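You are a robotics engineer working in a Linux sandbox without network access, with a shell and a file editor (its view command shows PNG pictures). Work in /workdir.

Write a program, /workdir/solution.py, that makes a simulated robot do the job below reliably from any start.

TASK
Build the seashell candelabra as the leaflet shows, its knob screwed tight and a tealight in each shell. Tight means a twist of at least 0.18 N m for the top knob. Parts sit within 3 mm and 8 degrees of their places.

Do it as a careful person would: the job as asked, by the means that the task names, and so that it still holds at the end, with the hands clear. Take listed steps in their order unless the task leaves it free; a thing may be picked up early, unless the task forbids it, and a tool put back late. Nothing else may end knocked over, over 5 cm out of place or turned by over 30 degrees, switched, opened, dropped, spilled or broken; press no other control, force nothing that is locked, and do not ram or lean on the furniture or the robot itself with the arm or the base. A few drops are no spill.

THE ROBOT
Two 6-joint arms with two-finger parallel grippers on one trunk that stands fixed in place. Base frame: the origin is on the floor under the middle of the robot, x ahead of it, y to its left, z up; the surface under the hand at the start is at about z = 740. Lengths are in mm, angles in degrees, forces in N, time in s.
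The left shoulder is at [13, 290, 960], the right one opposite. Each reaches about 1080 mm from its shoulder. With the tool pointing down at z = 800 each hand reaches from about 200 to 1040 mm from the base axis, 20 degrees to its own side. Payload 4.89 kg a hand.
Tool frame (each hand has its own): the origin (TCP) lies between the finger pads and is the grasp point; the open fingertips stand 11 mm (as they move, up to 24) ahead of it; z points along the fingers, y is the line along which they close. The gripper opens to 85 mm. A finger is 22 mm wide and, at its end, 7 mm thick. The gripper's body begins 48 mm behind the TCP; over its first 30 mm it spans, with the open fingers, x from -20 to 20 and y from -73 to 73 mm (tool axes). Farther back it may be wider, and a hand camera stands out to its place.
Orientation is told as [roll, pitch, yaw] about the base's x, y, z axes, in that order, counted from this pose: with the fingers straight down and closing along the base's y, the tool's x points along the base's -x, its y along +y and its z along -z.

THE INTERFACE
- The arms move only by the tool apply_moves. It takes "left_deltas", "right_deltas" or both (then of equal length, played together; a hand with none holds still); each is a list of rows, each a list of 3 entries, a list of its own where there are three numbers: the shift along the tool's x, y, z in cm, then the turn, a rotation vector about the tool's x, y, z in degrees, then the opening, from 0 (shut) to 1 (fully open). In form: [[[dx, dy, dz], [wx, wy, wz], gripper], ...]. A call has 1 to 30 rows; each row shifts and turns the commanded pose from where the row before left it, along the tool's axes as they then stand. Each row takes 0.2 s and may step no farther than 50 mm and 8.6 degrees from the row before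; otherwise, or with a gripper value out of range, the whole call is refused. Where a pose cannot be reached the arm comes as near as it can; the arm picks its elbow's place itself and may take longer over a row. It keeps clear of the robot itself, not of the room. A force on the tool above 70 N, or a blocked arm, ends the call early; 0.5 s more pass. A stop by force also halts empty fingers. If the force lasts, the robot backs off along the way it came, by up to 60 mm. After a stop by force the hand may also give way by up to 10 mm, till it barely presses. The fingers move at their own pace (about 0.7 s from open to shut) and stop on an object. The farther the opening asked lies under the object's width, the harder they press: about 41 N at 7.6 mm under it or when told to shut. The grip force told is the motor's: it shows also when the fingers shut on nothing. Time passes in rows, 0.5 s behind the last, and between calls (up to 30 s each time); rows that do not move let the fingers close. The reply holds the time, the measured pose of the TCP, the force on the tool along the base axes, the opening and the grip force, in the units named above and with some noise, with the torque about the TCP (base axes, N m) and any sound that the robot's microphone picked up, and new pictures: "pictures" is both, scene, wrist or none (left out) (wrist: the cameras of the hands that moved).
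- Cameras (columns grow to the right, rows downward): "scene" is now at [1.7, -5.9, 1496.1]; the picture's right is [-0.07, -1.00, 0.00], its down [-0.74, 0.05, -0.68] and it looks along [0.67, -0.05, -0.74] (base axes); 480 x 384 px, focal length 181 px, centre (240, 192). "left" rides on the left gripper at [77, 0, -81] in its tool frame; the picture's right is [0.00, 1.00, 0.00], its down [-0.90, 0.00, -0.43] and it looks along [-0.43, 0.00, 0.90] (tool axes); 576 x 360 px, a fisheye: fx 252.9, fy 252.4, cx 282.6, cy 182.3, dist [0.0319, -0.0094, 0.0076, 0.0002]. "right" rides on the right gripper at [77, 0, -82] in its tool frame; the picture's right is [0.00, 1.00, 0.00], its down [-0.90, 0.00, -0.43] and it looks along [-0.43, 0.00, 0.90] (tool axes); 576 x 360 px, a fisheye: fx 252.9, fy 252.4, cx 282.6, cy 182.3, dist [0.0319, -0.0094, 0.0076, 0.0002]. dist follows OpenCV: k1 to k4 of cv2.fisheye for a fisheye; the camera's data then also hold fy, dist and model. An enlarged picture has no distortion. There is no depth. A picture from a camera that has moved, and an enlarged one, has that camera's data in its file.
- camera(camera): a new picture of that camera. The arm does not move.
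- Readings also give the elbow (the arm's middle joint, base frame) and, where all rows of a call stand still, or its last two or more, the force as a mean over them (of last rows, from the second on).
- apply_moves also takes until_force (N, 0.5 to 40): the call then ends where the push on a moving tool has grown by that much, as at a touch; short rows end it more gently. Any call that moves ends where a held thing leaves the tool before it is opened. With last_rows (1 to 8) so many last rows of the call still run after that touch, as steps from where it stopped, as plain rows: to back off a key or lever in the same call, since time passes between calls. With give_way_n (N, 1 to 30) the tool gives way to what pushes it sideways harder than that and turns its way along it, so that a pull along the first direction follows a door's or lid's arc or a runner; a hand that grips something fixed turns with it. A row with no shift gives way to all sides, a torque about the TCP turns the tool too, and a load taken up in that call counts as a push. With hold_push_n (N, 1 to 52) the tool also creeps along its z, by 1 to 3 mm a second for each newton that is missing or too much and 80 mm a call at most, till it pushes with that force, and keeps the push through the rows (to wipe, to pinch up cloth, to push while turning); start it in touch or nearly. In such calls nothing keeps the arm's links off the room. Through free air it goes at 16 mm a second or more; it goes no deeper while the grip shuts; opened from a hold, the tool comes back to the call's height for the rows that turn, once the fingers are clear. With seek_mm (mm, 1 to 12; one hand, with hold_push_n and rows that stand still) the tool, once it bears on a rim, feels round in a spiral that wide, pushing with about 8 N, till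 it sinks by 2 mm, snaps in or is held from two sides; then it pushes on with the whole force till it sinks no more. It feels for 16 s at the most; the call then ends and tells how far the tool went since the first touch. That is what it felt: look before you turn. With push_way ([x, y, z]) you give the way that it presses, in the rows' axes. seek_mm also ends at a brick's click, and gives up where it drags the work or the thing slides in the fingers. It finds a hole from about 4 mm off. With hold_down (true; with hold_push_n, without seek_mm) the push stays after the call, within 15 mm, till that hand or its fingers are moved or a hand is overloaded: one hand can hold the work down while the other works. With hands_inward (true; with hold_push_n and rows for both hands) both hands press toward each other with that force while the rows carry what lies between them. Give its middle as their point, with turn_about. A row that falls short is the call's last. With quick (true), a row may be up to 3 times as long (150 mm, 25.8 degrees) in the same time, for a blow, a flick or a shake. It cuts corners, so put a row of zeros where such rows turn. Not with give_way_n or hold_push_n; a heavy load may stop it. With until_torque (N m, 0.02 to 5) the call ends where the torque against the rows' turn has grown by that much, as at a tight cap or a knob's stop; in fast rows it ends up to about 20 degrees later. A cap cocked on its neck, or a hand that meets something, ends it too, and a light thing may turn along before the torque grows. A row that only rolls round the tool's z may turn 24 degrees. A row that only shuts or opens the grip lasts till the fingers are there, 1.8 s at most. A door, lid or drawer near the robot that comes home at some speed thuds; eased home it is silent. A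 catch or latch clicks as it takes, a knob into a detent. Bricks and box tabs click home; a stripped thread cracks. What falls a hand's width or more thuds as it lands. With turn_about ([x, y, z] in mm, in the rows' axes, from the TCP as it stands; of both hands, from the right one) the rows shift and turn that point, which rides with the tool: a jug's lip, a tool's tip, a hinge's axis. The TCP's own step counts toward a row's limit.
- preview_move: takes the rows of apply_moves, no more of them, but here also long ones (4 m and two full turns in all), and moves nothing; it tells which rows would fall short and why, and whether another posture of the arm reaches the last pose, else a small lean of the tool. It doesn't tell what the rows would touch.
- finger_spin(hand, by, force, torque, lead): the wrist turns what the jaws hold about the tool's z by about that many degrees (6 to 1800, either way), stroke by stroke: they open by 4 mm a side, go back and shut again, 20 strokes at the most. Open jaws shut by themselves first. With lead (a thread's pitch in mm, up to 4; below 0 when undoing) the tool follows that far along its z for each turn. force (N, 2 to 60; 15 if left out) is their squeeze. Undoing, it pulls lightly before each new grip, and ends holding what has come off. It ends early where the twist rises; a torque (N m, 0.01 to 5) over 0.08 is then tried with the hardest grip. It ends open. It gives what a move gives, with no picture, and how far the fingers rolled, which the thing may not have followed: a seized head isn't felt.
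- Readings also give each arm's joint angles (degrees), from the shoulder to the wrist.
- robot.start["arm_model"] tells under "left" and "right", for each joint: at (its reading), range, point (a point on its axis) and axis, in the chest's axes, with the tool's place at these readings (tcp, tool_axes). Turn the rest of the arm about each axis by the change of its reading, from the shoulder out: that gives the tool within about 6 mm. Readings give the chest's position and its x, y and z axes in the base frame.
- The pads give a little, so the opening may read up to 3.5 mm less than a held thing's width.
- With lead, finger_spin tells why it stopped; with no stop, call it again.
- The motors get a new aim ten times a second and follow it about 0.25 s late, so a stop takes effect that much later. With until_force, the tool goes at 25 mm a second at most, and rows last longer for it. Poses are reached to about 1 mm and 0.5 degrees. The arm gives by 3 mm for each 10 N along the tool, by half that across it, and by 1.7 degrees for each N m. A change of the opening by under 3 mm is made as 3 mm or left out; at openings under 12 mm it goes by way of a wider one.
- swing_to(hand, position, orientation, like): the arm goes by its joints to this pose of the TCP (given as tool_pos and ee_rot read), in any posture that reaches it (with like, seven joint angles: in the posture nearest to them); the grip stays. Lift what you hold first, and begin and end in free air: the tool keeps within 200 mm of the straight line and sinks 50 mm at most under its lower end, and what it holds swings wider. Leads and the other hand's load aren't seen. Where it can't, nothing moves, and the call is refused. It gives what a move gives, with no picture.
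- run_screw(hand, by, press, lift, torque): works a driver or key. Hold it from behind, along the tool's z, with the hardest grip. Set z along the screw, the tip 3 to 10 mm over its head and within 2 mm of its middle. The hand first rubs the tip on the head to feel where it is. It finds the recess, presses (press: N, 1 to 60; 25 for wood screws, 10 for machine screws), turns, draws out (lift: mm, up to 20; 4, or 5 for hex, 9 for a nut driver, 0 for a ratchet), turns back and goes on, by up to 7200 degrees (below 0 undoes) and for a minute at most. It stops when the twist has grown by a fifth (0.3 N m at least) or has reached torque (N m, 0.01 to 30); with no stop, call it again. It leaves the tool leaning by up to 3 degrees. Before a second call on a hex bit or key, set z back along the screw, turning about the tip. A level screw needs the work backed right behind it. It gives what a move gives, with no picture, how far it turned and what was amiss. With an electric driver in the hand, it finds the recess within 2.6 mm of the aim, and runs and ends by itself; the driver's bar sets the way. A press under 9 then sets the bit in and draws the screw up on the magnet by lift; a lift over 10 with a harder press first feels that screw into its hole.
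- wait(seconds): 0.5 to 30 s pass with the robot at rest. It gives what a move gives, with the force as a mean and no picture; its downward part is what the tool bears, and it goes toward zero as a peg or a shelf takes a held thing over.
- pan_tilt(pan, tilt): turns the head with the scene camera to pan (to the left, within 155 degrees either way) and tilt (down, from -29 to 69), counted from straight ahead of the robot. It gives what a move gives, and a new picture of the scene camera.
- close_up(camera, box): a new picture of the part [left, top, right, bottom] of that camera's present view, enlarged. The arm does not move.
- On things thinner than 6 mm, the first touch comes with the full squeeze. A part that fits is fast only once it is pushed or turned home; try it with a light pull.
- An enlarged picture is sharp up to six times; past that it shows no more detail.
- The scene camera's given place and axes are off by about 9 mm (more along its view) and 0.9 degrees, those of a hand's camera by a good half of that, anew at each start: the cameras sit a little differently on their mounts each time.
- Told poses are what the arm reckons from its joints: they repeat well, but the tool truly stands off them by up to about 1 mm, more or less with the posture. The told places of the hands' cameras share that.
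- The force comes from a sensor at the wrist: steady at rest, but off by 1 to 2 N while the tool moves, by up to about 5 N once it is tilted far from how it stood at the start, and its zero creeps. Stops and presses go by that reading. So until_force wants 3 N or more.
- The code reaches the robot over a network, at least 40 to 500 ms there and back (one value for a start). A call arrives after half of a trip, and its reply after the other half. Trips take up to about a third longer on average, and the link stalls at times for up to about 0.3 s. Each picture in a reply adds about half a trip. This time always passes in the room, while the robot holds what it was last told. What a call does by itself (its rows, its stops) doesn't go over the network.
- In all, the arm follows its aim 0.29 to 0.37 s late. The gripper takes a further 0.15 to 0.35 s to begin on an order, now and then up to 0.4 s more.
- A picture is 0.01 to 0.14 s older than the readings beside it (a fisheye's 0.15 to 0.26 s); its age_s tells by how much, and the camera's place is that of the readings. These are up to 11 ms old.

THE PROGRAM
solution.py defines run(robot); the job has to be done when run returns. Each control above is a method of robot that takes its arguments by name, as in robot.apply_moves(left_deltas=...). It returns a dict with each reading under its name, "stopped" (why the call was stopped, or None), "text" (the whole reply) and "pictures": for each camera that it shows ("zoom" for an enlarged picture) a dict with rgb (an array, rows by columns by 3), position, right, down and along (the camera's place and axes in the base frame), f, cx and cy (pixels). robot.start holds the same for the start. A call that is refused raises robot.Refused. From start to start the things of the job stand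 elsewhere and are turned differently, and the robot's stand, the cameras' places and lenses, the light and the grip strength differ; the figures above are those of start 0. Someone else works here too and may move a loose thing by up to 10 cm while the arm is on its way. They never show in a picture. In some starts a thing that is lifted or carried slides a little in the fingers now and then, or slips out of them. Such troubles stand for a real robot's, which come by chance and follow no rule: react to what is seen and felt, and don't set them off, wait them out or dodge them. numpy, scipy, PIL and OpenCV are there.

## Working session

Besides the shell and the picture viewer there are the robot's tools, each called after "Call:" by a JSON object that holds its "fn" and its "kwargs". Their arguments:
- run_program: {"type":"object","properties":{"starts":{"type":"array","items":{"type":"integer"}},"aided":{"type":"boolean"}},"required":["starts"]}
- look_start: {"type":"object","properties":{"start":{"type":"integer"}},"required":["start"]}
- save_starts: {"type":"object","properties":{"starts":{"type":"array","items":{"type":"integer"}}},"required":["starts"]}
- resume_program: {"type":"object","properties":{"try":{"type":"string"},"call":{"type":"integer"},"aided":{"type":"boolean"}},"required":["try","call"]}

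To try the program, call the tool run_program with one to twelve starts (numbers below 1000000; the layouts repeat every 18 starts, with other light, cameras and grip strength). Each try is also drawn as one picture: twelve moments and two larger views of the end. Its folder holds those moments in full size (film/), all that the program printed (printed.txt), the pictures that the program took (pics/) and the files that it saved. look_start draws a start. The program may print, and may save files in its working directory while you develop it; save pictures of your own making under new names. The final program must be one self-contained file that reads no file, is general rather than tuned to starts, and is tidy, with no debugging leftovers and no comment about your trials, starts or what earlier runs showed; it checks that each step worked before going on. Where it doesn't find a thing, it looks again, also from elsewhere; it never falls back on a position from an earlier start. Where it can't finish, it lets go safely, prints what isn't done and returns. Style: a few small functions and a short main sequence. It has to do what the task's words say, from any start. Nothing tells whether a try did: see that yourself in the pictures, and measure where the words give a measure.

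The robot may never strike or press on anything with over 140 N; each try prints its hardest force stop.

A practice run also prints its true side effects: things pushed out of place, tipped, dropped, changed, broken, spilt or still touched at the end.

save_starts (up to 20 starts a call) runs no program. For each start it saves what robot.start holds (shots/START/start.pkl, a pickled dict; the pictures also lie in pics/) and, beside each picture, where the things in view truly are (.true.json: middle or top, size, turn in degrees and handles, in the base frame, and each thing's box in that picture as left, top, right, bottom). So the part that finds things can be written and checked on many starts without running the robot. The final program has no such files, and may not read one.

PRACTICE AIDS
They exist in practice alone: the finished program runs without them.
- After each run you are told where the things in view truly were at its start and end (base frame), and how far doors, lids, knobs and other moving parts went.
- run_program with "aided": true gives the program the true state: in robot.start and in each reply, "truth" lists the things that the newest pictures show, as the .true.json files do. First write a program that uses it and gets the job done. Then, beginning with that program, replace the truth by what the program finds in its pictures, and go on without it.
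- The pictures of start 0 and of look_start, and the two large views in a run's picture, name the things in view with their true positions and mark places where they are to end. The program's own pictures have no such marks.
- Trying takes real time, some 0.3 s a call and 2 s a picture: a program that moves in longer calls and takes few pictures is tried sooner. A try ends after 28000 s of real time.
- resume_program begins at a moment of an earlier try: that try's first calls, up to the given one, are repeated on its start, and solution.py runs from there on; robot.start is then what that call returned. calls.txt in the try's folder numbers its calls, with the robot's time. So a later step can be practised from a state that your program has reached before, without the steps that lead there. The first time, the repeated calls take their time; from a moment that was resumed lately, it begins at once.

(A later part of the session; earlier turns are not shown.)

```bash
cd /workdir && cat src/c_view.py src/d_plan.py
```

```text
# ---------------------------------------------------------------- pictures and edge fitting

FAINTEST_EDGE = 0.012


def slopes(image):
    image = cv2.GaussianBlur(image, (0, 0), 0.9)
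    return [cv2.Sobel(image, -1, *d, scale=1 / 8) for d in ((1, 0), (0, 1))]


def told_pose(pic):
    T = frame(pic["position"])
    T[:3, :3] = Rotation.from_matrix(np.column_stack([pic["right"], pic["down"], pic["along"]])).as_matrix()
    return T


class View:
    """An undistorted picture, and the camera's frame."""

    def __init__(self, pic, pose):
        self.f, self.centre = pic["f"], np.array([pic["cx"], pic["cy"]]) - 0.5
        self.rgb, self.size = pic["rgb"], np.array(pic["rgb"].shape[1::-1])
        self.pose, self.cover, self.ground = pose, [], np.zeros(2)
        level = self.rgb.astype(np.float32) + 12
        self.log, self.slope, self.maps = np.log(level), slopes(level), {}
        self.level, self.smooth = cv2.GaussianBlur(level, (0, 0), 4), cv2.blur(self.log, (3, 3))

    def project(self, pts, pose=None):
        q = carry(inv(self.pose if pose is None else pose), pts)
        return self.centre + self.f * q[..., :2] / np.maximum(q[..., 2:], 1e-3)

    def inside(self, px):
        return np.all((px >= 2) & (px < self.size - 3), axis=-1)

    def sees(self, pts):
        seen, eye = self.inside(self.project(pts)), self.pose[:3, 3]
        if not self.cover or not seen.any():
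            return seen
        middle = pts.mean(axis=0)
        way = (middle - eye) / norm(middle - eye)
        aside = norm(np.cross(self.balls[:, :3] - eye, way)) - self.balls[:, 3]
        for k in np.flatnonzero(aside < norm(pts - middle).max()):
            back, solid = inv(self.cover[k][0]), self.cover[k][1]
            seen[seen] = ~solid.hides(carry(back, eye), carry(back, pts[seen]))
        return seen

    def behind(self, cover):
        """The same picture with further things, each (frame, solid), that may stand in the way."""
        view = copy(self)
        view.cover = self.cover + cover
        view.balls = np.array([[*carry(F, solid.middle), solid.radius] for F, solid in view.cover])
        return view

    def px_per_mm(self, point):
        return self.f / max(carry(inv(self.pose), point)[2], 1)

    def edges(self, shape, T, spacing):
        """The shape's visible edge points (in its own frame), their pixels, normals and share of all."""
        pts, along = shape.outline(carry(inv(T), self.pose[:3, 3]), spacing, TABLE + 1 - T[2, 3])
        seen = self.sees(carry(T, pts))
        pts, along = pts[seen], along[seen]
        px = self.project(carry(T, pts))
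        tangent = self.project(carry(T, pts + 0.1 * along)) - px
        return pts, px, tangent[:, ::-1] * [1, -1] / (norm(tangent)[:, None] + 1e-9), seen.sum() / max(len(seen), 1)

    def clarity(self, shrink):
        """For eight directions, how clear an edge lies at or next to each pixel of the shrunk picture."""
        if shrink not in self.maps:
            gx, gy = slopes(cv2.resize(self.log, None, fx=1 / shrink, fy=1 / shrink, interpolation=cv2.INTER_AREA))
            g = np.array([norm(gx * np.cos(a) + gy * np.sin(a)) for a in np.arange(8) * np.pi / 8], np.float32)
            g = np.maximum(g - 1.5 * np.roll(g, 4, axis=0) - 0.004, 0)
            self.maps[shrink] = np.array([cv2.GaussianBlur(m / (m + 0.02), (0, 0), 0.7) for m in g])
        return self.maps[shrink]

    def match(self, shape, T, shifts=np.zeros((1, 3)), grain=1.0):
        """How well (0 to 1) the shape lies on edges at each of the shifts, to about `grain` mm."""
        pts, _, normal, share = self.edges(shape, T, 2.5 * grain)
        if len(pts) == 0:
            return np.zeros(len(shifts))
        shrink = 1.4 ** max(round(np.log(grain * self.px_per_mm(T[:3, 3])) / np.log(1.4)), 0)
        maps = self.clarity(shrink)
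        px = ((self.project(carry(T, pts) + shifts[:, None]) + 0.5) / shrink).astype(int)
        way = np.round(np.arctan2(normal[:, 1], normal[:, 0]) * 8 / np.pi).astype(int) % 8
        hits = maps[way, np.clip(px[..., 1], 0, maps.shape[1] - 1), np.clip(px[..., 0], 0, maps.shape[2] - 1)]
        return hits.mean(axis=1) * min(share / 0.5, 1)

    def search(self, shape, T, shifts, turns=(0,), grain=1.0, weigh=lambda T, shifts: 1):
        """The best match among shifts and turns about the frame's z, and its frame."""
        frames = [T @ frame(yaw=a) for a in turns]
        scores = np.array([self.match(shape, F, shifts, grain) * weigh(F, shifts) for F in frames])
        i, k = np.unravel_index(scores.argmax(), scores.shape)
        return scores[i, k], shifted(frames[i], shifts[k])

    def colours(self, pts, shifts=np.zeros((1, 3))):
        """Brightness (log green) and tint (log red/green, blue/green) of the points in sight, at each shift."""
        px = np.clip(self.project(pts[self.sees(pts)] + shifts[:, None]).round().astype(int), 0, self.size - 1)
        colour = self.smooth[px[..., 1], px[..., 0]]
        return colour[..., 1], colour[..., ::2] - colour[..., 1:2]

    def snap(self, px, normal, reach):
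        """For each pixel, the offset along its normal to the best edge within reach, and if there is one."""
        if len(px) == 0:
            return np.zeros(0), np.zeros(0, bool)
        t = np.arange(-np.ceil(reach) - 1, np.ceil(reach) + 1.1, 0.5)
        line = (px[:, None] + t[:, None] * normal[:, None]).astype(np.float32)
        gx, gy, level = (cv2.remap(g, line[..., 0], line[..., 1], cv2.INTER_LINEAR) for g in (*self.slope, self.level))
        g = norm((gx * normal[:, :1, None] + gy * normal[:, 1:, None]) / level.mean(axis=1, keepdims=True))
        g = ndimage.gaussian_filter1d(g, 1.0, axis=1)
        a, b, c = g[:, :-2], g[:, 1:-1], g[:, 2:]
        worth = np.where((b >= a) & (b > c) & (b > FAINTEST_EDGE), np.sqrt(b), 0) * np.exp(-(t[1:-1] / reach) ** 2)
        rows, k = np.arange(len(px)), worth.argmax(axis=1)
        a, b, c = a[rows, k], b[rows, k], c[rows, k]
        return t[k + 1] + 0.25 * (a - c) / np.minimum(a - 2 * b + c, -1e-9), worth[rows, k] > 0


def fit_edges(items, prior, reaches, x0=None, spacing=1.5):
    """Fits parameters so that shapes lie on the pictures' edges.

    items(x) lists (view, camera pose, shape, frame); prior is how far each parameter may stray;
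    reaches are the search widths in mm. Returns the parameters and the share of edges that match.
    """
    prior = np.asarray(prior, float)
    x = np.zeros(len(prior)) if x0 is None else np.array(x0, float)
    for reach in reaches:
        marks, widths, total = [], [], 0
        for view, pose, shape, T in items(x):
            view.pose = pose
            pts, px, normal, _ = view.edges(shape, T, spacing)
            width = max(reach * view.px_per_mm(T[:3, 3]), 1.5)
            offset, found = view.snap(px, normal, width)
            marks.append((pts[found], (px + offset[:, None] * normal)[found], normal[found]))
            widths.append(np.full(found.sum(), width))
            total += len(pts)
        widths = np.concatenate(widths)

        def misses(x):
            return np.concatenate([np.sum((view.project(carry(T, pts), pose) - px) * normal, axis=1)
                                   for (view, pose, _, T), (pts, px, normal) in zip(items(x), marks)]) / widths

        miss = misses(x)
        J = np.column_stack([(misses(x + d) - miss) / 0.01 for d in 0.01 * np.eye(len(x))])
        step = np.zeros(len(x))
        for scale in (1.0, 0.6, 0.4, 0.3, 0.3):
            w = 1 / (scale ** 2 + (miss + J @ step) ** 2)
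            step = -np.linalg.solve(J.T * w @ J + np.diag(prior ** -2), J.T * w @ miss + x / prior ** 2)
        x = x + step
    return x, np.sum(np.abs(miss + J @ step) < 0.6) / max(total, 20)


# ---------------------------------------------------------------- what the arms can reach without touching anything

class Trouble(Exception):
    """A step that did not work."""


LEAST_ROOM = 4.0
JAW_PLAY = 16


def arm_posture(sign, T):
    """The arm's azimuth, its spare reach and spheres (x, y, z, r) along it; None where it cannot take the pose."""
    foot = np.array([60, 420 * sign, 960])
    wrist = T[:3, 3] - 242 * T[:3, 2] - foot
    if norm(wrist[:2]) < 250:
        return None
    azimuth = np.degrees(np.arctan2(wrist[1], wrist[0]) + sign * np.arcsin(134 / norm(wrist[:2])))
    inward = heading(azimuth - 90 * sign)
    axis = sign * np.cross(inward, T[:3, 2])
    axis /= norm(axis)
    end = wrist - 100 * axis - 134 * inward
    span = norm(end)
    if span > 813 or T[:3, 0] @ axis > np.cos(np.radians(11)):
        return None
    rise = np.arctan2(end[2], end @ heading(azimuth)) + np.arccos((425 ** 2 + span ** 2 - 392 ** 2) / (850 * span))
    elbow = 425 * (np.cos(rise) * heading(azimuth) + np.sin(rise) * UP)
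    t = np.linspace(0, 1, 5)[:, None]
    centres = np.vstack([t * elbow + 138 * inward, elbow + t * (end - elbow) + 7 * inward,
                         end + (147 * t - 13) * inward, wrist + (120 * t - 100) * axis])
    return azimuth, 813 - span, np.c_[foot + centres, [58] * 6 + [44] * 14]


def home_pose(sign):
    return tool_frame([400, 300 * sign, 1230])


def azimuth_to(sign, point):
    return np.degrees(np.arctan2(point[1] - 420 * sign, point[0] - 60))


def between(sign, A, B, step=45, turn=7.5):
    """Poses that lead from A to B, turning the way that the wrist can."""
    ends = []
    for T in (A, B):
        posture, (yaw, tilt) = arm_posture(sign, T), tool_angles(T)
        azimuth = posture[0] if posture else azimuth_to(sign, T[:3, 3])
        ends.append(np.r_[T[:3, 3], azimuth + wrap(yaw - azimuth), tilt])
    change = ends[1] - ends[0]
    count = int(max(norm(change[:3]) / step, norm(change[3:]) / turn)) + 1
    return [tool_frame(p[:3], *p[3:]) for p in np.linspace(*ends, count + 1)[1:]]


def raised(sign, T, height):
    """The pose at this height or higher, drawn back toward the arm's foot as far as its reach requires."""
    T = shifted(T, max(height - T[2, 3], 0) * UP)
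    for _ in range(25):
        if arm_posture(sign, T) is None:
            T = shifted(T, -10 * heading(azimuth_to(sign, T[:3, 3])))
    return T


HAND_CORNERS = np.vstack([grid([-20, 20], [-73, 73], [-48, -78]), grid([-55, 40], [-42, 42], [-78, -180]),
                          grid([97], [-16, 16], [-79, -115])])


def hand_boxes(width):
    """Boxes (low corner, high corner) that fill the tool's +y half."""
    tip, half = finger_tip(width), width / 2
    return np.array([[[-11, half, tip - 18], [11, half + 12, tip - 2]], [[-16, half - 3, -48], [16, half + 28, tip - 18]],
                     [[-20, -9, -78], [20, half + 45, -48]], [[-55, -9, -290], [40, 42, -78]],
                     [[40, -9, -115], [97, 16, -79]]])


def box_distance(pts, low, high):
    return norm(np.maximum(np.maximum(low - pts, pts - high), 0))


class Space:
    """The free space for one hand while the other is parked, given points on all that it must not touch."""

    def __init__(self, sign, table, pts):
        parked = home_pose(-sign)
        hand = np.c_[carry(parked, grid([0], [0], [-20, -100, -180])), [70] * 3]
        self.sign, self.pts, self.other = sign, pts, np.vstack([hand, arm_posture(-sign, parked)[2]])
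        self.low = np.array([-np.inf, table[1, 3] - 558, TABLE + 5])
        self.high = np.array([table[0, 3] + 385, table[1, 3] + 650, np.inf])

    def gaps(self, T, width, load=None):
        """How far the pieces of arm, hand and load (points in the tool's frame) are from anything."""
        posture = arm_posture(self.sign, T)
        if posture is None:
            return np.array([-1])
        centres, radii, boxes = posture[2][:, :3], posture[2][:, 3], hand_boxes(width)
        hull = carry(T, HAND_CORNERS)
        gaps = [(centres[5:] - radii[5:, None] - self.low).min(), (self.high - centres - radii[:, None]).min(),
                (hull - self.low).min(), (self.high - hull).min(),
                (cdist(centres, self.other[:, :3]) - radii[:, None] - self.other[:, 3]).min() - 15,
                (cdist(hull, self.other[:, :3]) - self.other[:, 3]).min() - 30,
                (cdist(centres[7:], self.pts) - radii[7:, None]).min() - 10]
        near = carry(inv(T), self.pts)
        near = near[norm(near - [0, 0, -110]) < 220]
        if len(near) and load is not None:
            gaps.append(box_distance(near, load.min(axis=0), load.max(axis=0)).min())
        if len(near):
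            near[:, 1] = np.abs(near[:, 1])
            gaps.extend(box_distance(near[:, None], boxes[:, 0], boxes[:, 1]).min(axis=0))
        return np.array(gaps)

    def route(self, A, B, width, load=None):
        """Poses for a free way from A to B: up, over and down where there is room for that."""
        ends = min(*self.gaps(A, width, load), *self.gaps(B, width, load))

        def free(A, B, least):
            return all(self.gaps(T, width, load).min() >= min(least, ends - 1) for T in between(self.sign, A, B, 12, 5))

        for height in np.maximum(TABLE + np.array([0, 160, 245, 300, 350]), min(A[2, 3], B[2, 3])):
            for via in ([], [tool_frame([520, 150 * self.sign, height])], [home_pose(self.sign)]):
                stops = [A, raised(self.sign, A, height), *via, raised(self.sign, B, height), B]
                legs = [leg for leg in zip(stops, stops[1:]) if not np.allclose(*leg)]
                if all(free(*leg, 14) for leg in legs):
                    return [T for leg in legs for T in between(self.sign, *leg)]
        stops = wander(A, B, lambda A, B: free(A, B, 9))
        return [T for A, B in zip(stops, stops[1:]) for T in between(self.sign, A, B, 25, 5) + [B]]


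def wander(A, B, free):
    """Poses that free legs lead through from A to B, found by growing random branches from both."""
    chance, trees = np.random.default_rng(0), ([[A]], [[B]])
    for k in range(3000):
        tree, other = trees[k % 2], trees[1 - k % 2]
        path = tree[int(len(tree) * chance.random() ** 0.5)]
        step = chance.normal([0, 0, 40, 0, 0], [70, 70, 50, 30, 12]) * chance.uniform(0.2, 1)
        T = tool_frame(path[-1][:3, 3] + step[:3], *(tool_angles(path[-1]) + step[3:]))
        if T[2, 3] < TABLE + 500 and free(path[-1], T):
            tree.append(path + [T])
            rest = other[int(len(other) * chance.random() ** 0.5)]
            if free(T, rest[-1]):
                stops = (tree[-1] + rest[::-1])[::1 - 2 * (k % 2)]
                while (cut := next((i for i in range(len(stops) - 2) if free(stops[i], stops[i + 2])), None)) is not None:
                    del stops[cut + 1]
                return stops
    raise Trouble("there is no free way for the arm")


def grip_frame(kind, hold, tilt):
    """The tool's frame in the part's, with the pads' lowest corner on the part's sides."""
    contact = np.array([7 * np.sin(np.radians(tilt)), 0, finger_tip(hold.width) - 5.6])
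    return tool_frame([hold.x, 0, kind.level], hold.yaw, tilt) @ frame(-contact)


def strain(space, tool, width, rise):
    """How awkward it is to come down to this pose from `rise` above it; infinite if it cannot be done."""
    cramp = 0
    for height in (rise, 0, rise / 3):
        gaps = space.gaps(shifted(tool, height * UP), width + JAW_PLAY)
        if gaps.min() < LEAST_ROOM:
            return np.inf
        cramp = max(cramp, np.sum(np.maximum(16 - gaps, 0) ** 2) / 25)
    spare = arm_posture(space.sign, shifted(tool, rise * UP))[1]
    yaw, tilt = tool_angles(tool)
    return cramp + max(40 - spare, 0) / 15 + abs(yaw) / 150 + (tilt / 20 if tilt > 0 else -tilt / 8)


Grip = namedtuple("Grip", "cost hand hold tilt tool")


def grips(spaces, kind, T, rise, tilts=(0, 20, 30, 40, -20, -35)):
    """The ways to hold a part at T, the easiest first; `tool` is the tool's frame in the part's."""
    tools = [(hold, tilt, grip_frame(kind, hold, tilt)) for tilt in tilts for hold in kind.holds]
    found = [Grip(hold.cost + strain(space, T @ tool, hold.width, rise), hand, hold, tilt, tool)
             for hand, space in spaces.items() for hold, tilt, tool in tools]
    return sorted((grip for grip in found if grip.cost < np.inf), key=lambda grip: grip.cost)


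def best_pair(kind, picks, places):
    """The easiest pick that one of the places can follow without a new grip, and their cost."""
    pairs = [(a.cost + b.cost, a) for a in picks for b in places
             if (a.hand, a.tilt) == (b.hand, b.tilt) and (kind.round or a.hold == b.hold)]
    return min(pairs, key=first, default=(np.inf, None))
```

```bash
cd /workdir && cat src/e_hand.py src/f_find.py
```

```text
# ---------------------------------------------------------------- a hand: moving, gripping, feeling, looking

class Hand:
    """One arm. `load` is the Part in its jaws (in the tool's frame), `hover` the free pose that it came down from."""

    def __init__(self, robot, side):
        self.robot, self.side, self.sign = robot, side, 1 if side == "left" else -1
        self.read(robot.start)
        pic = robot.start["pictures"][side]
        self.mount = inv(self.pose) @ told_pose(pic)
        self.f, self.centre, self.size = pic["f"], np.array([pic["cx"], pic["cy"]]), pic["rgb"].shape[1::-1]
        self.asked, self.grip, self.load, self.hover = 85, None, None, self.pose
        self.home, self.ground = home_pose(self.sign), np.zeros(2)

    def read(self, reply):
        side = self.side
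        self.pose = frame(reply[f"{side}_tool_pos"], *reply[f"{side}_ee_rot"][::-1]) @ frame(pitch=180)
        self.force = np.array(reply.get(f"{side}_mean force", reply[f"{side}_force"]))
        self.opening = reply[f"{side}_opening"]
        return reply["stopped"]

    def play(self, steps, still, **options):
        """Runs steps (frames, each in the one before) and then rows at rest; returns why it stopped, if it did."""
        rows = [[(D[:3, 3] / 10).tolist(), Rotation.from_matrix(D[:3, :3]).as_rotvec(degrees=True).tolist(), self.asked / 85]
                for D in list(steps) + [np.eye(4)] * still]
        for k in range(0, len(rows), 30):
            stopped = self.read(self.robot.apply_moves(**{f"{self.side}_deltas": rows[k:k + 30]}, **options))
            if stopped:
                return stopped

    def follow(self, poses, **options):
        stopped = self.play([inv(A) @ B for A, B in zip([self.pose] + poses, poses)], 2, **options)
        if stopped or norm(self.pose[:3, 3] - poses[-1][:3, 3]) > 6:
            raise Trouble(f"the {self.side} hand did not arrive: {stopped or 'out of reach'}")

    def go(self, T, step=45, **options):
        self.follow(between(self.sign, self.pose, T, step), **options)

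    def shift(self, by, step=45, **options):
        """Shifts the commanded pose along the base's axes; returns why it stopped, if it did."""
        count = int(norm(np.asarray(by)) / step) + 1
        return self.play([frame(self.pose[:3, :3].T @ by / count)] * count, 3, **options)

    def rise(self):
        """Goes straight back up to the height that it came down from."""
        if self.hover[2, 3] > self.pose[2, 3] + 2:
            stopped = self.shift((self.hover[2, 3] - self.pose[2, 3]) * UP, step=20)
            if stopped:
                raise Trouble(f"the {self.side} hand was stopped on its way up: {stopped}")

    def jaws(self, width):
        self.asked = float(np.clip(width, 0, 85))
        self.play([], 3)

    def holds(self):
        return -4.5 < self.opening - self.grip.hold.width < 2

    def look(self, pts):
        """An enlarged picture that takes in these points."""
        q = carry(inv(self.pose @ self.mount), pts)
        off = norm(q[:, :2])[:, None] + 1e-6
        px = self.centre + self.f * np.arctan2(off, q[:, 2:]) * q[:, :2] / off
        side = np.clip(np.ptp(px, axis=0).max() + 16, 100, 340)
        corner = np.clip((px.min(axis=0) + px.max(axis=0) - side) / 2, 0, np.array(self.size) - side)
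        box = [int(v) for v in (*corner, *(corner.astype(int) + side))]
        pic = self.robot.close_up(camera=self.side, box=box)["pictures"]["zoom"]
        pads, fingers = finger_shapes(self.opening)
        view = View(pic, self.pose @ self.mount).behind([(self.pose, solid) for solid in fingers])
        view.tool, view.pads, view.ground = self.pose, pads, self.ground
        return view


# ---------------------------------------------------------------- finding things in pictures

def table_tint(view, near):
    """The table's tint near this point or, where little of it shows, as the camera saw it before."""
    tint = view.colours(around(120, 12) + [*near[:2], TABLE])[1][0]
    return np.median(tint, axis=0) if len(tint) > 30 else view.ground


def likeness(kind, tint):
    """How well (0 to 1) tints suit the kind; glare pales them."""
    pale = 0.35 if norm(kind.tint) > 0.2 else 0
    shade = np.clip(tint @ kind.tint / (kind.tint @ kind.tint), pale, 1.4)[..., None] * kind.tint
    return np.exp(-(norm(tint - shade) / (0.08 + 0.2 * norm(shade))) ** 2)


def search_part(view, kind, T, shifts, turns, grain, ground, evenly_lit=False):
    """The best place of a part near T, by its edges and its colour."""
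    def suits(T, shifts):
        light, tint = view.colours(carry(T, kind.spots), shifts)
        if light.size == 0:
            return 0
        lit = np.mean(light > np.percentile(light, 70, axis=1, keepdims=True) - 0.5, axis=1) if evenly_lit else 1
        return np.sqrt(likeness(kind, tint - ground).mean(axis=1)) * lit ** 2

    return view.search(kind.shape, T, shifts, turns, grain, suits)


def spot_parts(view, kind, cells):
    """Candidates (score, kind, frame) for a part lying in one of these 40 mm cells of the table."""
    found, long, shell = [], kind.shape is ARM, kind.shape is SHELL
    for cell, ground in cells:
        light, tint = view.colours(cell + around(28, 4) + 15 * UP)
        if np.sum(likeness(kind, tint - ground) > 0.6) < 12 or np.ptp(light) < 0.2:
            continue
        grain = 3 if long else 1.8
        score, T = search_part(view, kind, frame(cell), around(21, grain), range(0, 360, 8 if long else 360),
                               grain, ground, shell)
        if score > 0.25:
            turns = (0,) if kind.round else range(-6, 7, 2) if long else range(0, 360, 10)
            found.append((*search_part(view, kind, T, around(4, 1), turns, 1.2, ground, shell), kind))
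    return found


def overlap(a, b):
    return cdist(a[:, :2], b[:, :2]).min() < 6


def fit_level(view, shape, T, reaches, turns=True):
    """The frame near T, at the same height and upright, that suits the picture's edges best."""
    def moved(x):
        return T @ frame([x[0], x[1], 0], x[2])

    return moved(fit_edges(lambda x: [(view, view.pose, shape, moved(x))], [2, 2, 2 if turns else 1e-3], reaches)[0])


def locate(view, kind, T, reach, turns=range(-8, 9, 2)):
    """A score and the exact frame of an upright part that lies within `reach` mm of T, at one of these turns."""
    ground = table_tint(view, T[:3, 3])
    found = [search_part(view, kind, T, around(reach, 1), [turn], 0.8, ground) for turn in ([0] if kind.round else turns)]
    score, T = max((search_part(view, kind, T, around(1, 0.5), [0], 0.5, ground) for _, T in found), key=first)
    return score, fit_level(view, kind.shape, T, (1.2, 0.8, 0.7, 0.7), not kind.round)


def locate_base(view, shape, T, reach):
    _, T = view.search(shape, T, around(reach, 1.5), np.arange(-4, 5, 1), 1.5)
    T = fit_level(view, shape, T, (2, 1.5, 1, 0.7, 0.7))
    return view.match(shape, T, grain=1.2)[0], T


def locate_load(view, load):
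    """A score and the frame, in the tool's, of a part that may have slid between the pads."""
    shape, pivot = load.kind.shape, frame([0, 0, 18])

    def slid(x):
        return shifted(pivot @ frame(pitch=x[2]) @ inv(pivot) @ load.T, [x[0], 0, x[1]])

    ticks, pitches = np.arange(-10, 10.1, 1), np.arange(-15, 16, 3)
    shifts = grid(ticks, [0], ticks)
    scores = np.array([view.match(shape, view.tool @ slid([0, 0, a]), shifts @ view.tool[:3, :3].T, 0.8) for a in pitches])
    i, k = np.unravel_index((scores - 0.006 * norm(shifts) - 0.004 * np.abs(pitches)[:, None]).argmax(), scores.shape)
    start = np.array([shifts[k, 0], shifts[k, 2], pitches[i]])
    x, _ = fit_edges(lambda x: [(view, view.pose, shape, view.tool @ slid(start + x))],
                     [0.5, 0.5, 0.1 if load.kind.round else 1], (1.2, 0.8, 0.6, 0.6))
    before, after = (view.match(shape, view.tool @ T, grain=0.8)[0] for T in (load.T, slid(start + x)))
    DEV['load'] = before, after, slid(start + x)
    return (after, slid(start + x)) if after > before + (0.15 if load.kind.round else 0) else (before, load.T)


def fit_mount(views, mount, base):
    """The camera's true place on the hand and the base's frame, from pictures that show pads and base."""
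    shifts = grid(np.arange(-20, 21, 2), np.arange(-16, 17, 2), np.arange(-24, 25, 2))
    score = sum(v.match(v.pads, v.tool, shifts @ v.tool[:3, :3].T, 1.2) for v in views)
    mount = shifted(mount, -shifts[score.argmax()])
    x, _ = fit_edges(lambda x: [(v, v.tool @ mount @ nudge(x), v.pads, v.tool) for v in views],
                     [3, 3, 3, 0.1, 0.1, 0.1], (1.5, 1, 0.7))
    mount = mount @ nudge(x)
    _, base = views[0].search(BASE, base, around(55, 2.5), np.arange(-8, 9, 2), 2.5)

    def items(x):
        return [(v, v.tool @ mount @ nudge(x[:6]), shape, T) for v in views
                for shape, T in ((v.pads, v.tool), (BASE, base @ frame([x[6], x[7], 0], x[8])))]

    x, share = fit_edges(items, [3, 3, 3, 0.3, 0.3, 0.3, 5, 5, 3], (5, 4, 3, 2, 1.5, 1, 1, 0.7, 0.7))
    if share < 0.7:
        raise Trouble("the hand's camera does not show the base where it was")
    return mount @ nudge(x[:6]), base @ frame([x[6], x[7], 0], x[8])
```

```bash
cd /workdir && cat src/g_bench.py
```

```text
# ---------------------------------------------------------------- what is known of the table and the things on it

class Bench:
    """`loose` lists the Parts on the table, `built` those on the base (in its frame), one for each step done,
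    and `misread` those that the head showed and a closer look did not."""

    def __init__(self, robot):
        self.robot, self.hands = robot, [Hand(robot, "left"), Hand(robot, "right")]
        self.loose, self.built, self.misread, self.base = [], [], [], frame()
        self.head = self.table = self.leaflet = None

    def parts(self):
        return self.loose + [Part(part.kind, self.base @ part.T) for part in self.built]

    def others(self, but):
        """All parts but the one that lies at this frame."""
        return [part for part in self.parts() if but is None or norm(part.T[:3, 3] - but[:3, 3]) > 1]

    def cover(self, but=None):
        things = [(part.kind.shape, part.T) for part in self.others(but)] + [(LEAFLET, self.leaflet)]
        return [piece for shape, T in things + [(BASE, self.base)] * (but is not self.base) for piece in shape.at(T)]

    def points(self, but=None):
        things = [(part.kind.cloud, part.T) for part in self.others(but)] + [(LEAFLET_CLOUD, self.leaflet)]
        return np.vstack([carry(T, cloud) for cloud, T in things + [(BASE_CLOUD, self.base)] * (but is not self.base)])

    def spaces(self, but=None):
        pts = self.points(but)
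        return {hand: Space(hand.sign, self.table, pts) for hand in self.hands}

    def on_table(self, pts, margin):
        return np.all(np.abs(carry(inv(self.table), pts)[..., :2]) < HALF_TABLE - margin, axis=-1)

    def seat(self, step):
        """Where the step's part belongs, going by the part that carries it."""
        if step.support is None:
            return self.base @ step.seat
        return self.base @ self.built[step.support].T @ inv(STEPS[step.support].seat) @ step.seat

    def move(self, hand, T):
        """Takes a hand to a free pose by a free way; the other hand is parked first."""
        for other in self.hands:
            if other is not hand and norm(other.pose[:3, 3] - other.home[:3, 3]) > 5:
                self.travel(other, other.home)
        self.travel(hand, T)

    def travel(self, hand, T):
        load = hand.load and carry(hand.load.T, hand.load.kind.cloud)
        hand.follow(self.spaces()[hand].route(hand.pose, T, max(hand.asked, hand.opening), load))
        hand.hover = T

    def park(self):
        for hand in self.hands:
            if norm(hand.pose[:3, 3] - hand.home[:3, 3]) > 5:
                self.travel(hand, hand.home)

    def overlook(self, point, distance, slant=0):
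        """Points a hand's camera at the point, from as near to `slant` degrees off the vertical as can be."""
        options = []
        for hand, space in self.spaces().items():
            for yaw, tilt in grid(range(0, 360, 30), range(-25, 26, 10)):
                T = tool_frame([0, 0, 0], yaw, tilt)
                T = shifted(T, point - carry(T @ hand.mount, distance * UP))
                options.append((strain(space, T, 85 - JAW_PLAY, 60) + abs(tilt + 25 - slant) / 3, hand, T))
        cost, hand, T = min(options, key=first)
        if cost == np.inf:
            return None
        hand.asked = 85
        self.move(hand, T)
        return hand

    def zoom(self, pts):
        """An enlarged picture from the head that takes in these points."""
        px = self.head.project(pts)
        box = np.clip([px.min(axis=0), px.max(axis=0)], 0, self.head.size).round().ravel().tolist()
        return View(self.robot.close_up(camera="scene", box=box)["pictures"]["zoom"], self.head.pose)

    def find_room(self):
        _, self.table = self.head.search(TABLE_TOP, frame([720, 0, TABLE]), around(240, 6), grain=6)
        self.table = fit_level(self.head, TABLE_TOP, self.table, (10, 6), turns=False)
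        _, self.leaflet = self.head.search(LEAFLET, shifted(self.table, [190, 0, 0]), around(150, 5), range(-12, 13, 3), 5)
        self.leaflet = fit_level(self.head, LEAFLET, self.leaflet, (10, 6, 5))

    def find_base(self):
        """Looks for the base, and what is built on it, with the head."""
        self.park()
        view = View(self.robot.camera(camera="scene")["pictures"]["scene"], self.head.pose)
        shape = joined(BASE, [(part.kind.shape, part.T) for part in self.built])
        cells = carry(self.table, grid(np.arange(-300, 181, 120), np.arange(-360, 361, 120), [0]))
        turns, found = yaw_of(self.base) + np.arange(-42, 43, 6), []
        for cell in sorted(cells, key=lambda cell: norm(cell - self.base[:3, 3]))[:9 if self.built else None]:
            found.append(view.search(shape, frame(cell), around(60, 4), turns, 4))
        for _, T in sorted(found, key=lambda hit: -hit[0])[:3]:
            score, T = locate_base(self.zoom(carry(T, BASE_CLOUD * [1.7, 1.7, 1.2])), shape, T, 9)
            if score > 0.5:
                self.base = T
                return
        raise Trouble("the base is not in sight")

    def calibrate(self):
        """Measures where the cameras truly sit: the hands' by their fingers and the base, the head's by the base."""
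        for hand in self.hands:
            hand.go(raised(hand.sign, hand.pose, TABLE + 300))
            hand.go(hand.home)
        pic = self.robot.pan_tilt(pan=0, tilt=48)["pictures"]["scene"]
        self.head = View(pic, told_pose(pic))
        self.find_room()
        self.find_base()
        rough = self.base
        for hand in self.hands:
            views, way = [], -25 * hand.sign
            for yaw, tilt, hand.asked in ((way, 0, 85), (way + 60, 0, 34), (way - 60, 20, 60)):
                T = tool_frame(self.base[:3, 3] - 20 * heading(yaw) - 35 * heading(way), yaw, tilt)
                self.move(hand, raised(hand.sign, T, TABLE + 235))
                views.append(hand.look(np.vstack([carry(self.base, square(90, PLATE_TOP)),
                                                  carry(hand.pose, grid([0], [-55, 55], [-10, 25]))])))
            hand.mount, self.base = fit_mount(views, hand.mount, self.base)
            hand.ground = table_tint(views[0].behind(BASE.at(self.base)), self.base[:3, 3])
        self.park()
        view = self.zoom(carry(rough, BASE_CLOUD * [1.4, 1.4, 1.1]))
        score, seen = locate_base(view, BASE, frame(rough[:3, 3], yaw_of(self.base)), 9)
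        if score < 0.5:
            raise Trouble("the base has been moved")
        pose = shifted(view.pose, self.base[:3, 3] - seen[:3, 3])
        x, _ = fit_edges(lambda x: [(view, pose @ nudge(x), BASE, self.base)], [6, 6, 12, 0.6, 0.6, 0.6], (5, 4, 3, 2, 1.5, 1.5))
        self.head.pose = pose @ nudge(x)
        self.find_room()

    def wanted(self):
        """The kinds of all parts that are still to be built in and have not been found."""
        kinds = [step.kind for step in STEPS[len(self.built):]]
        for part in self.loose:
            kinds.remove(part.kind)
        return kinds

    def collect(self, views, ignore=()):
        """Adds the wanted parts that lie on the table in these pictures, each with the middle of what it shows."""
        cells = carry(self.table, grid(np.arange(-360, 361, 40), np.arange(-520, 521, 40), [0]))
        found, cover = [], self.cover()
        for view, area in views:
            view = view.behind(cover)
            own = [(cell, table_tint(view, cell)) for cell in cells if np.all(np.abs(cell[:2] - area[0]) <= area[1])]
            found += [hit for kind in set(self.wanted()) for hit in spot_parts(view, kind, own)]
        for score, T, kind in sorted(found, key=lambda hit: -hit[0]):
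            cloud = carry(T, kind.cloud)
            if any(part.kind is kind and norm(part.T[:3, 3] - T[:3, 3]) < 8 for part in ignore):
                continue
            if score > kind.sure and kind in self.wanted() and self.on_table(cloud, 5).all() and not overlap(cloud, self.points()):
                self.loose.append(Part(kind, T))

    def survey(self):
        """Finds the loose parts with the head."""
        self.park()
        self.loose, half = [], HALF_TABLE / [2, 3]
        middles = carry(self.table, grid([-half[0], half[0]], [-2 * half[1], 0, 2 * half[1]], [0]))
        views = [(self.zoom(middle + square(1, 10) * [*(half + 60), 1]), (middle[:2], half)) for middle in middles]
        self.collect(views, self.misread)

    def scout(self, kind):
        """Looks over the table with the hands' cameras till a part of this kind is found."""
        half = HALF_TABLE / [3, 4]
        middles = carry(self.table, grid(np.arange(-2, 3, 2) * half[0], np.arange(-3, 4, 2) * half[1], [0]))
        for middle in sorted(middles, key=lambda middle: norm(middle - self.base[:3, 3] - [100, 0, 0])):
            if any(part.kind is kind for part in self.loose):
                return
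            hand = self.overlook(middle, 380)
            if hand:
                self.collect([(hand.look(middle + square(1, 10) * [*(half + 40), 1]), (middle[:2], half + 20))])
```

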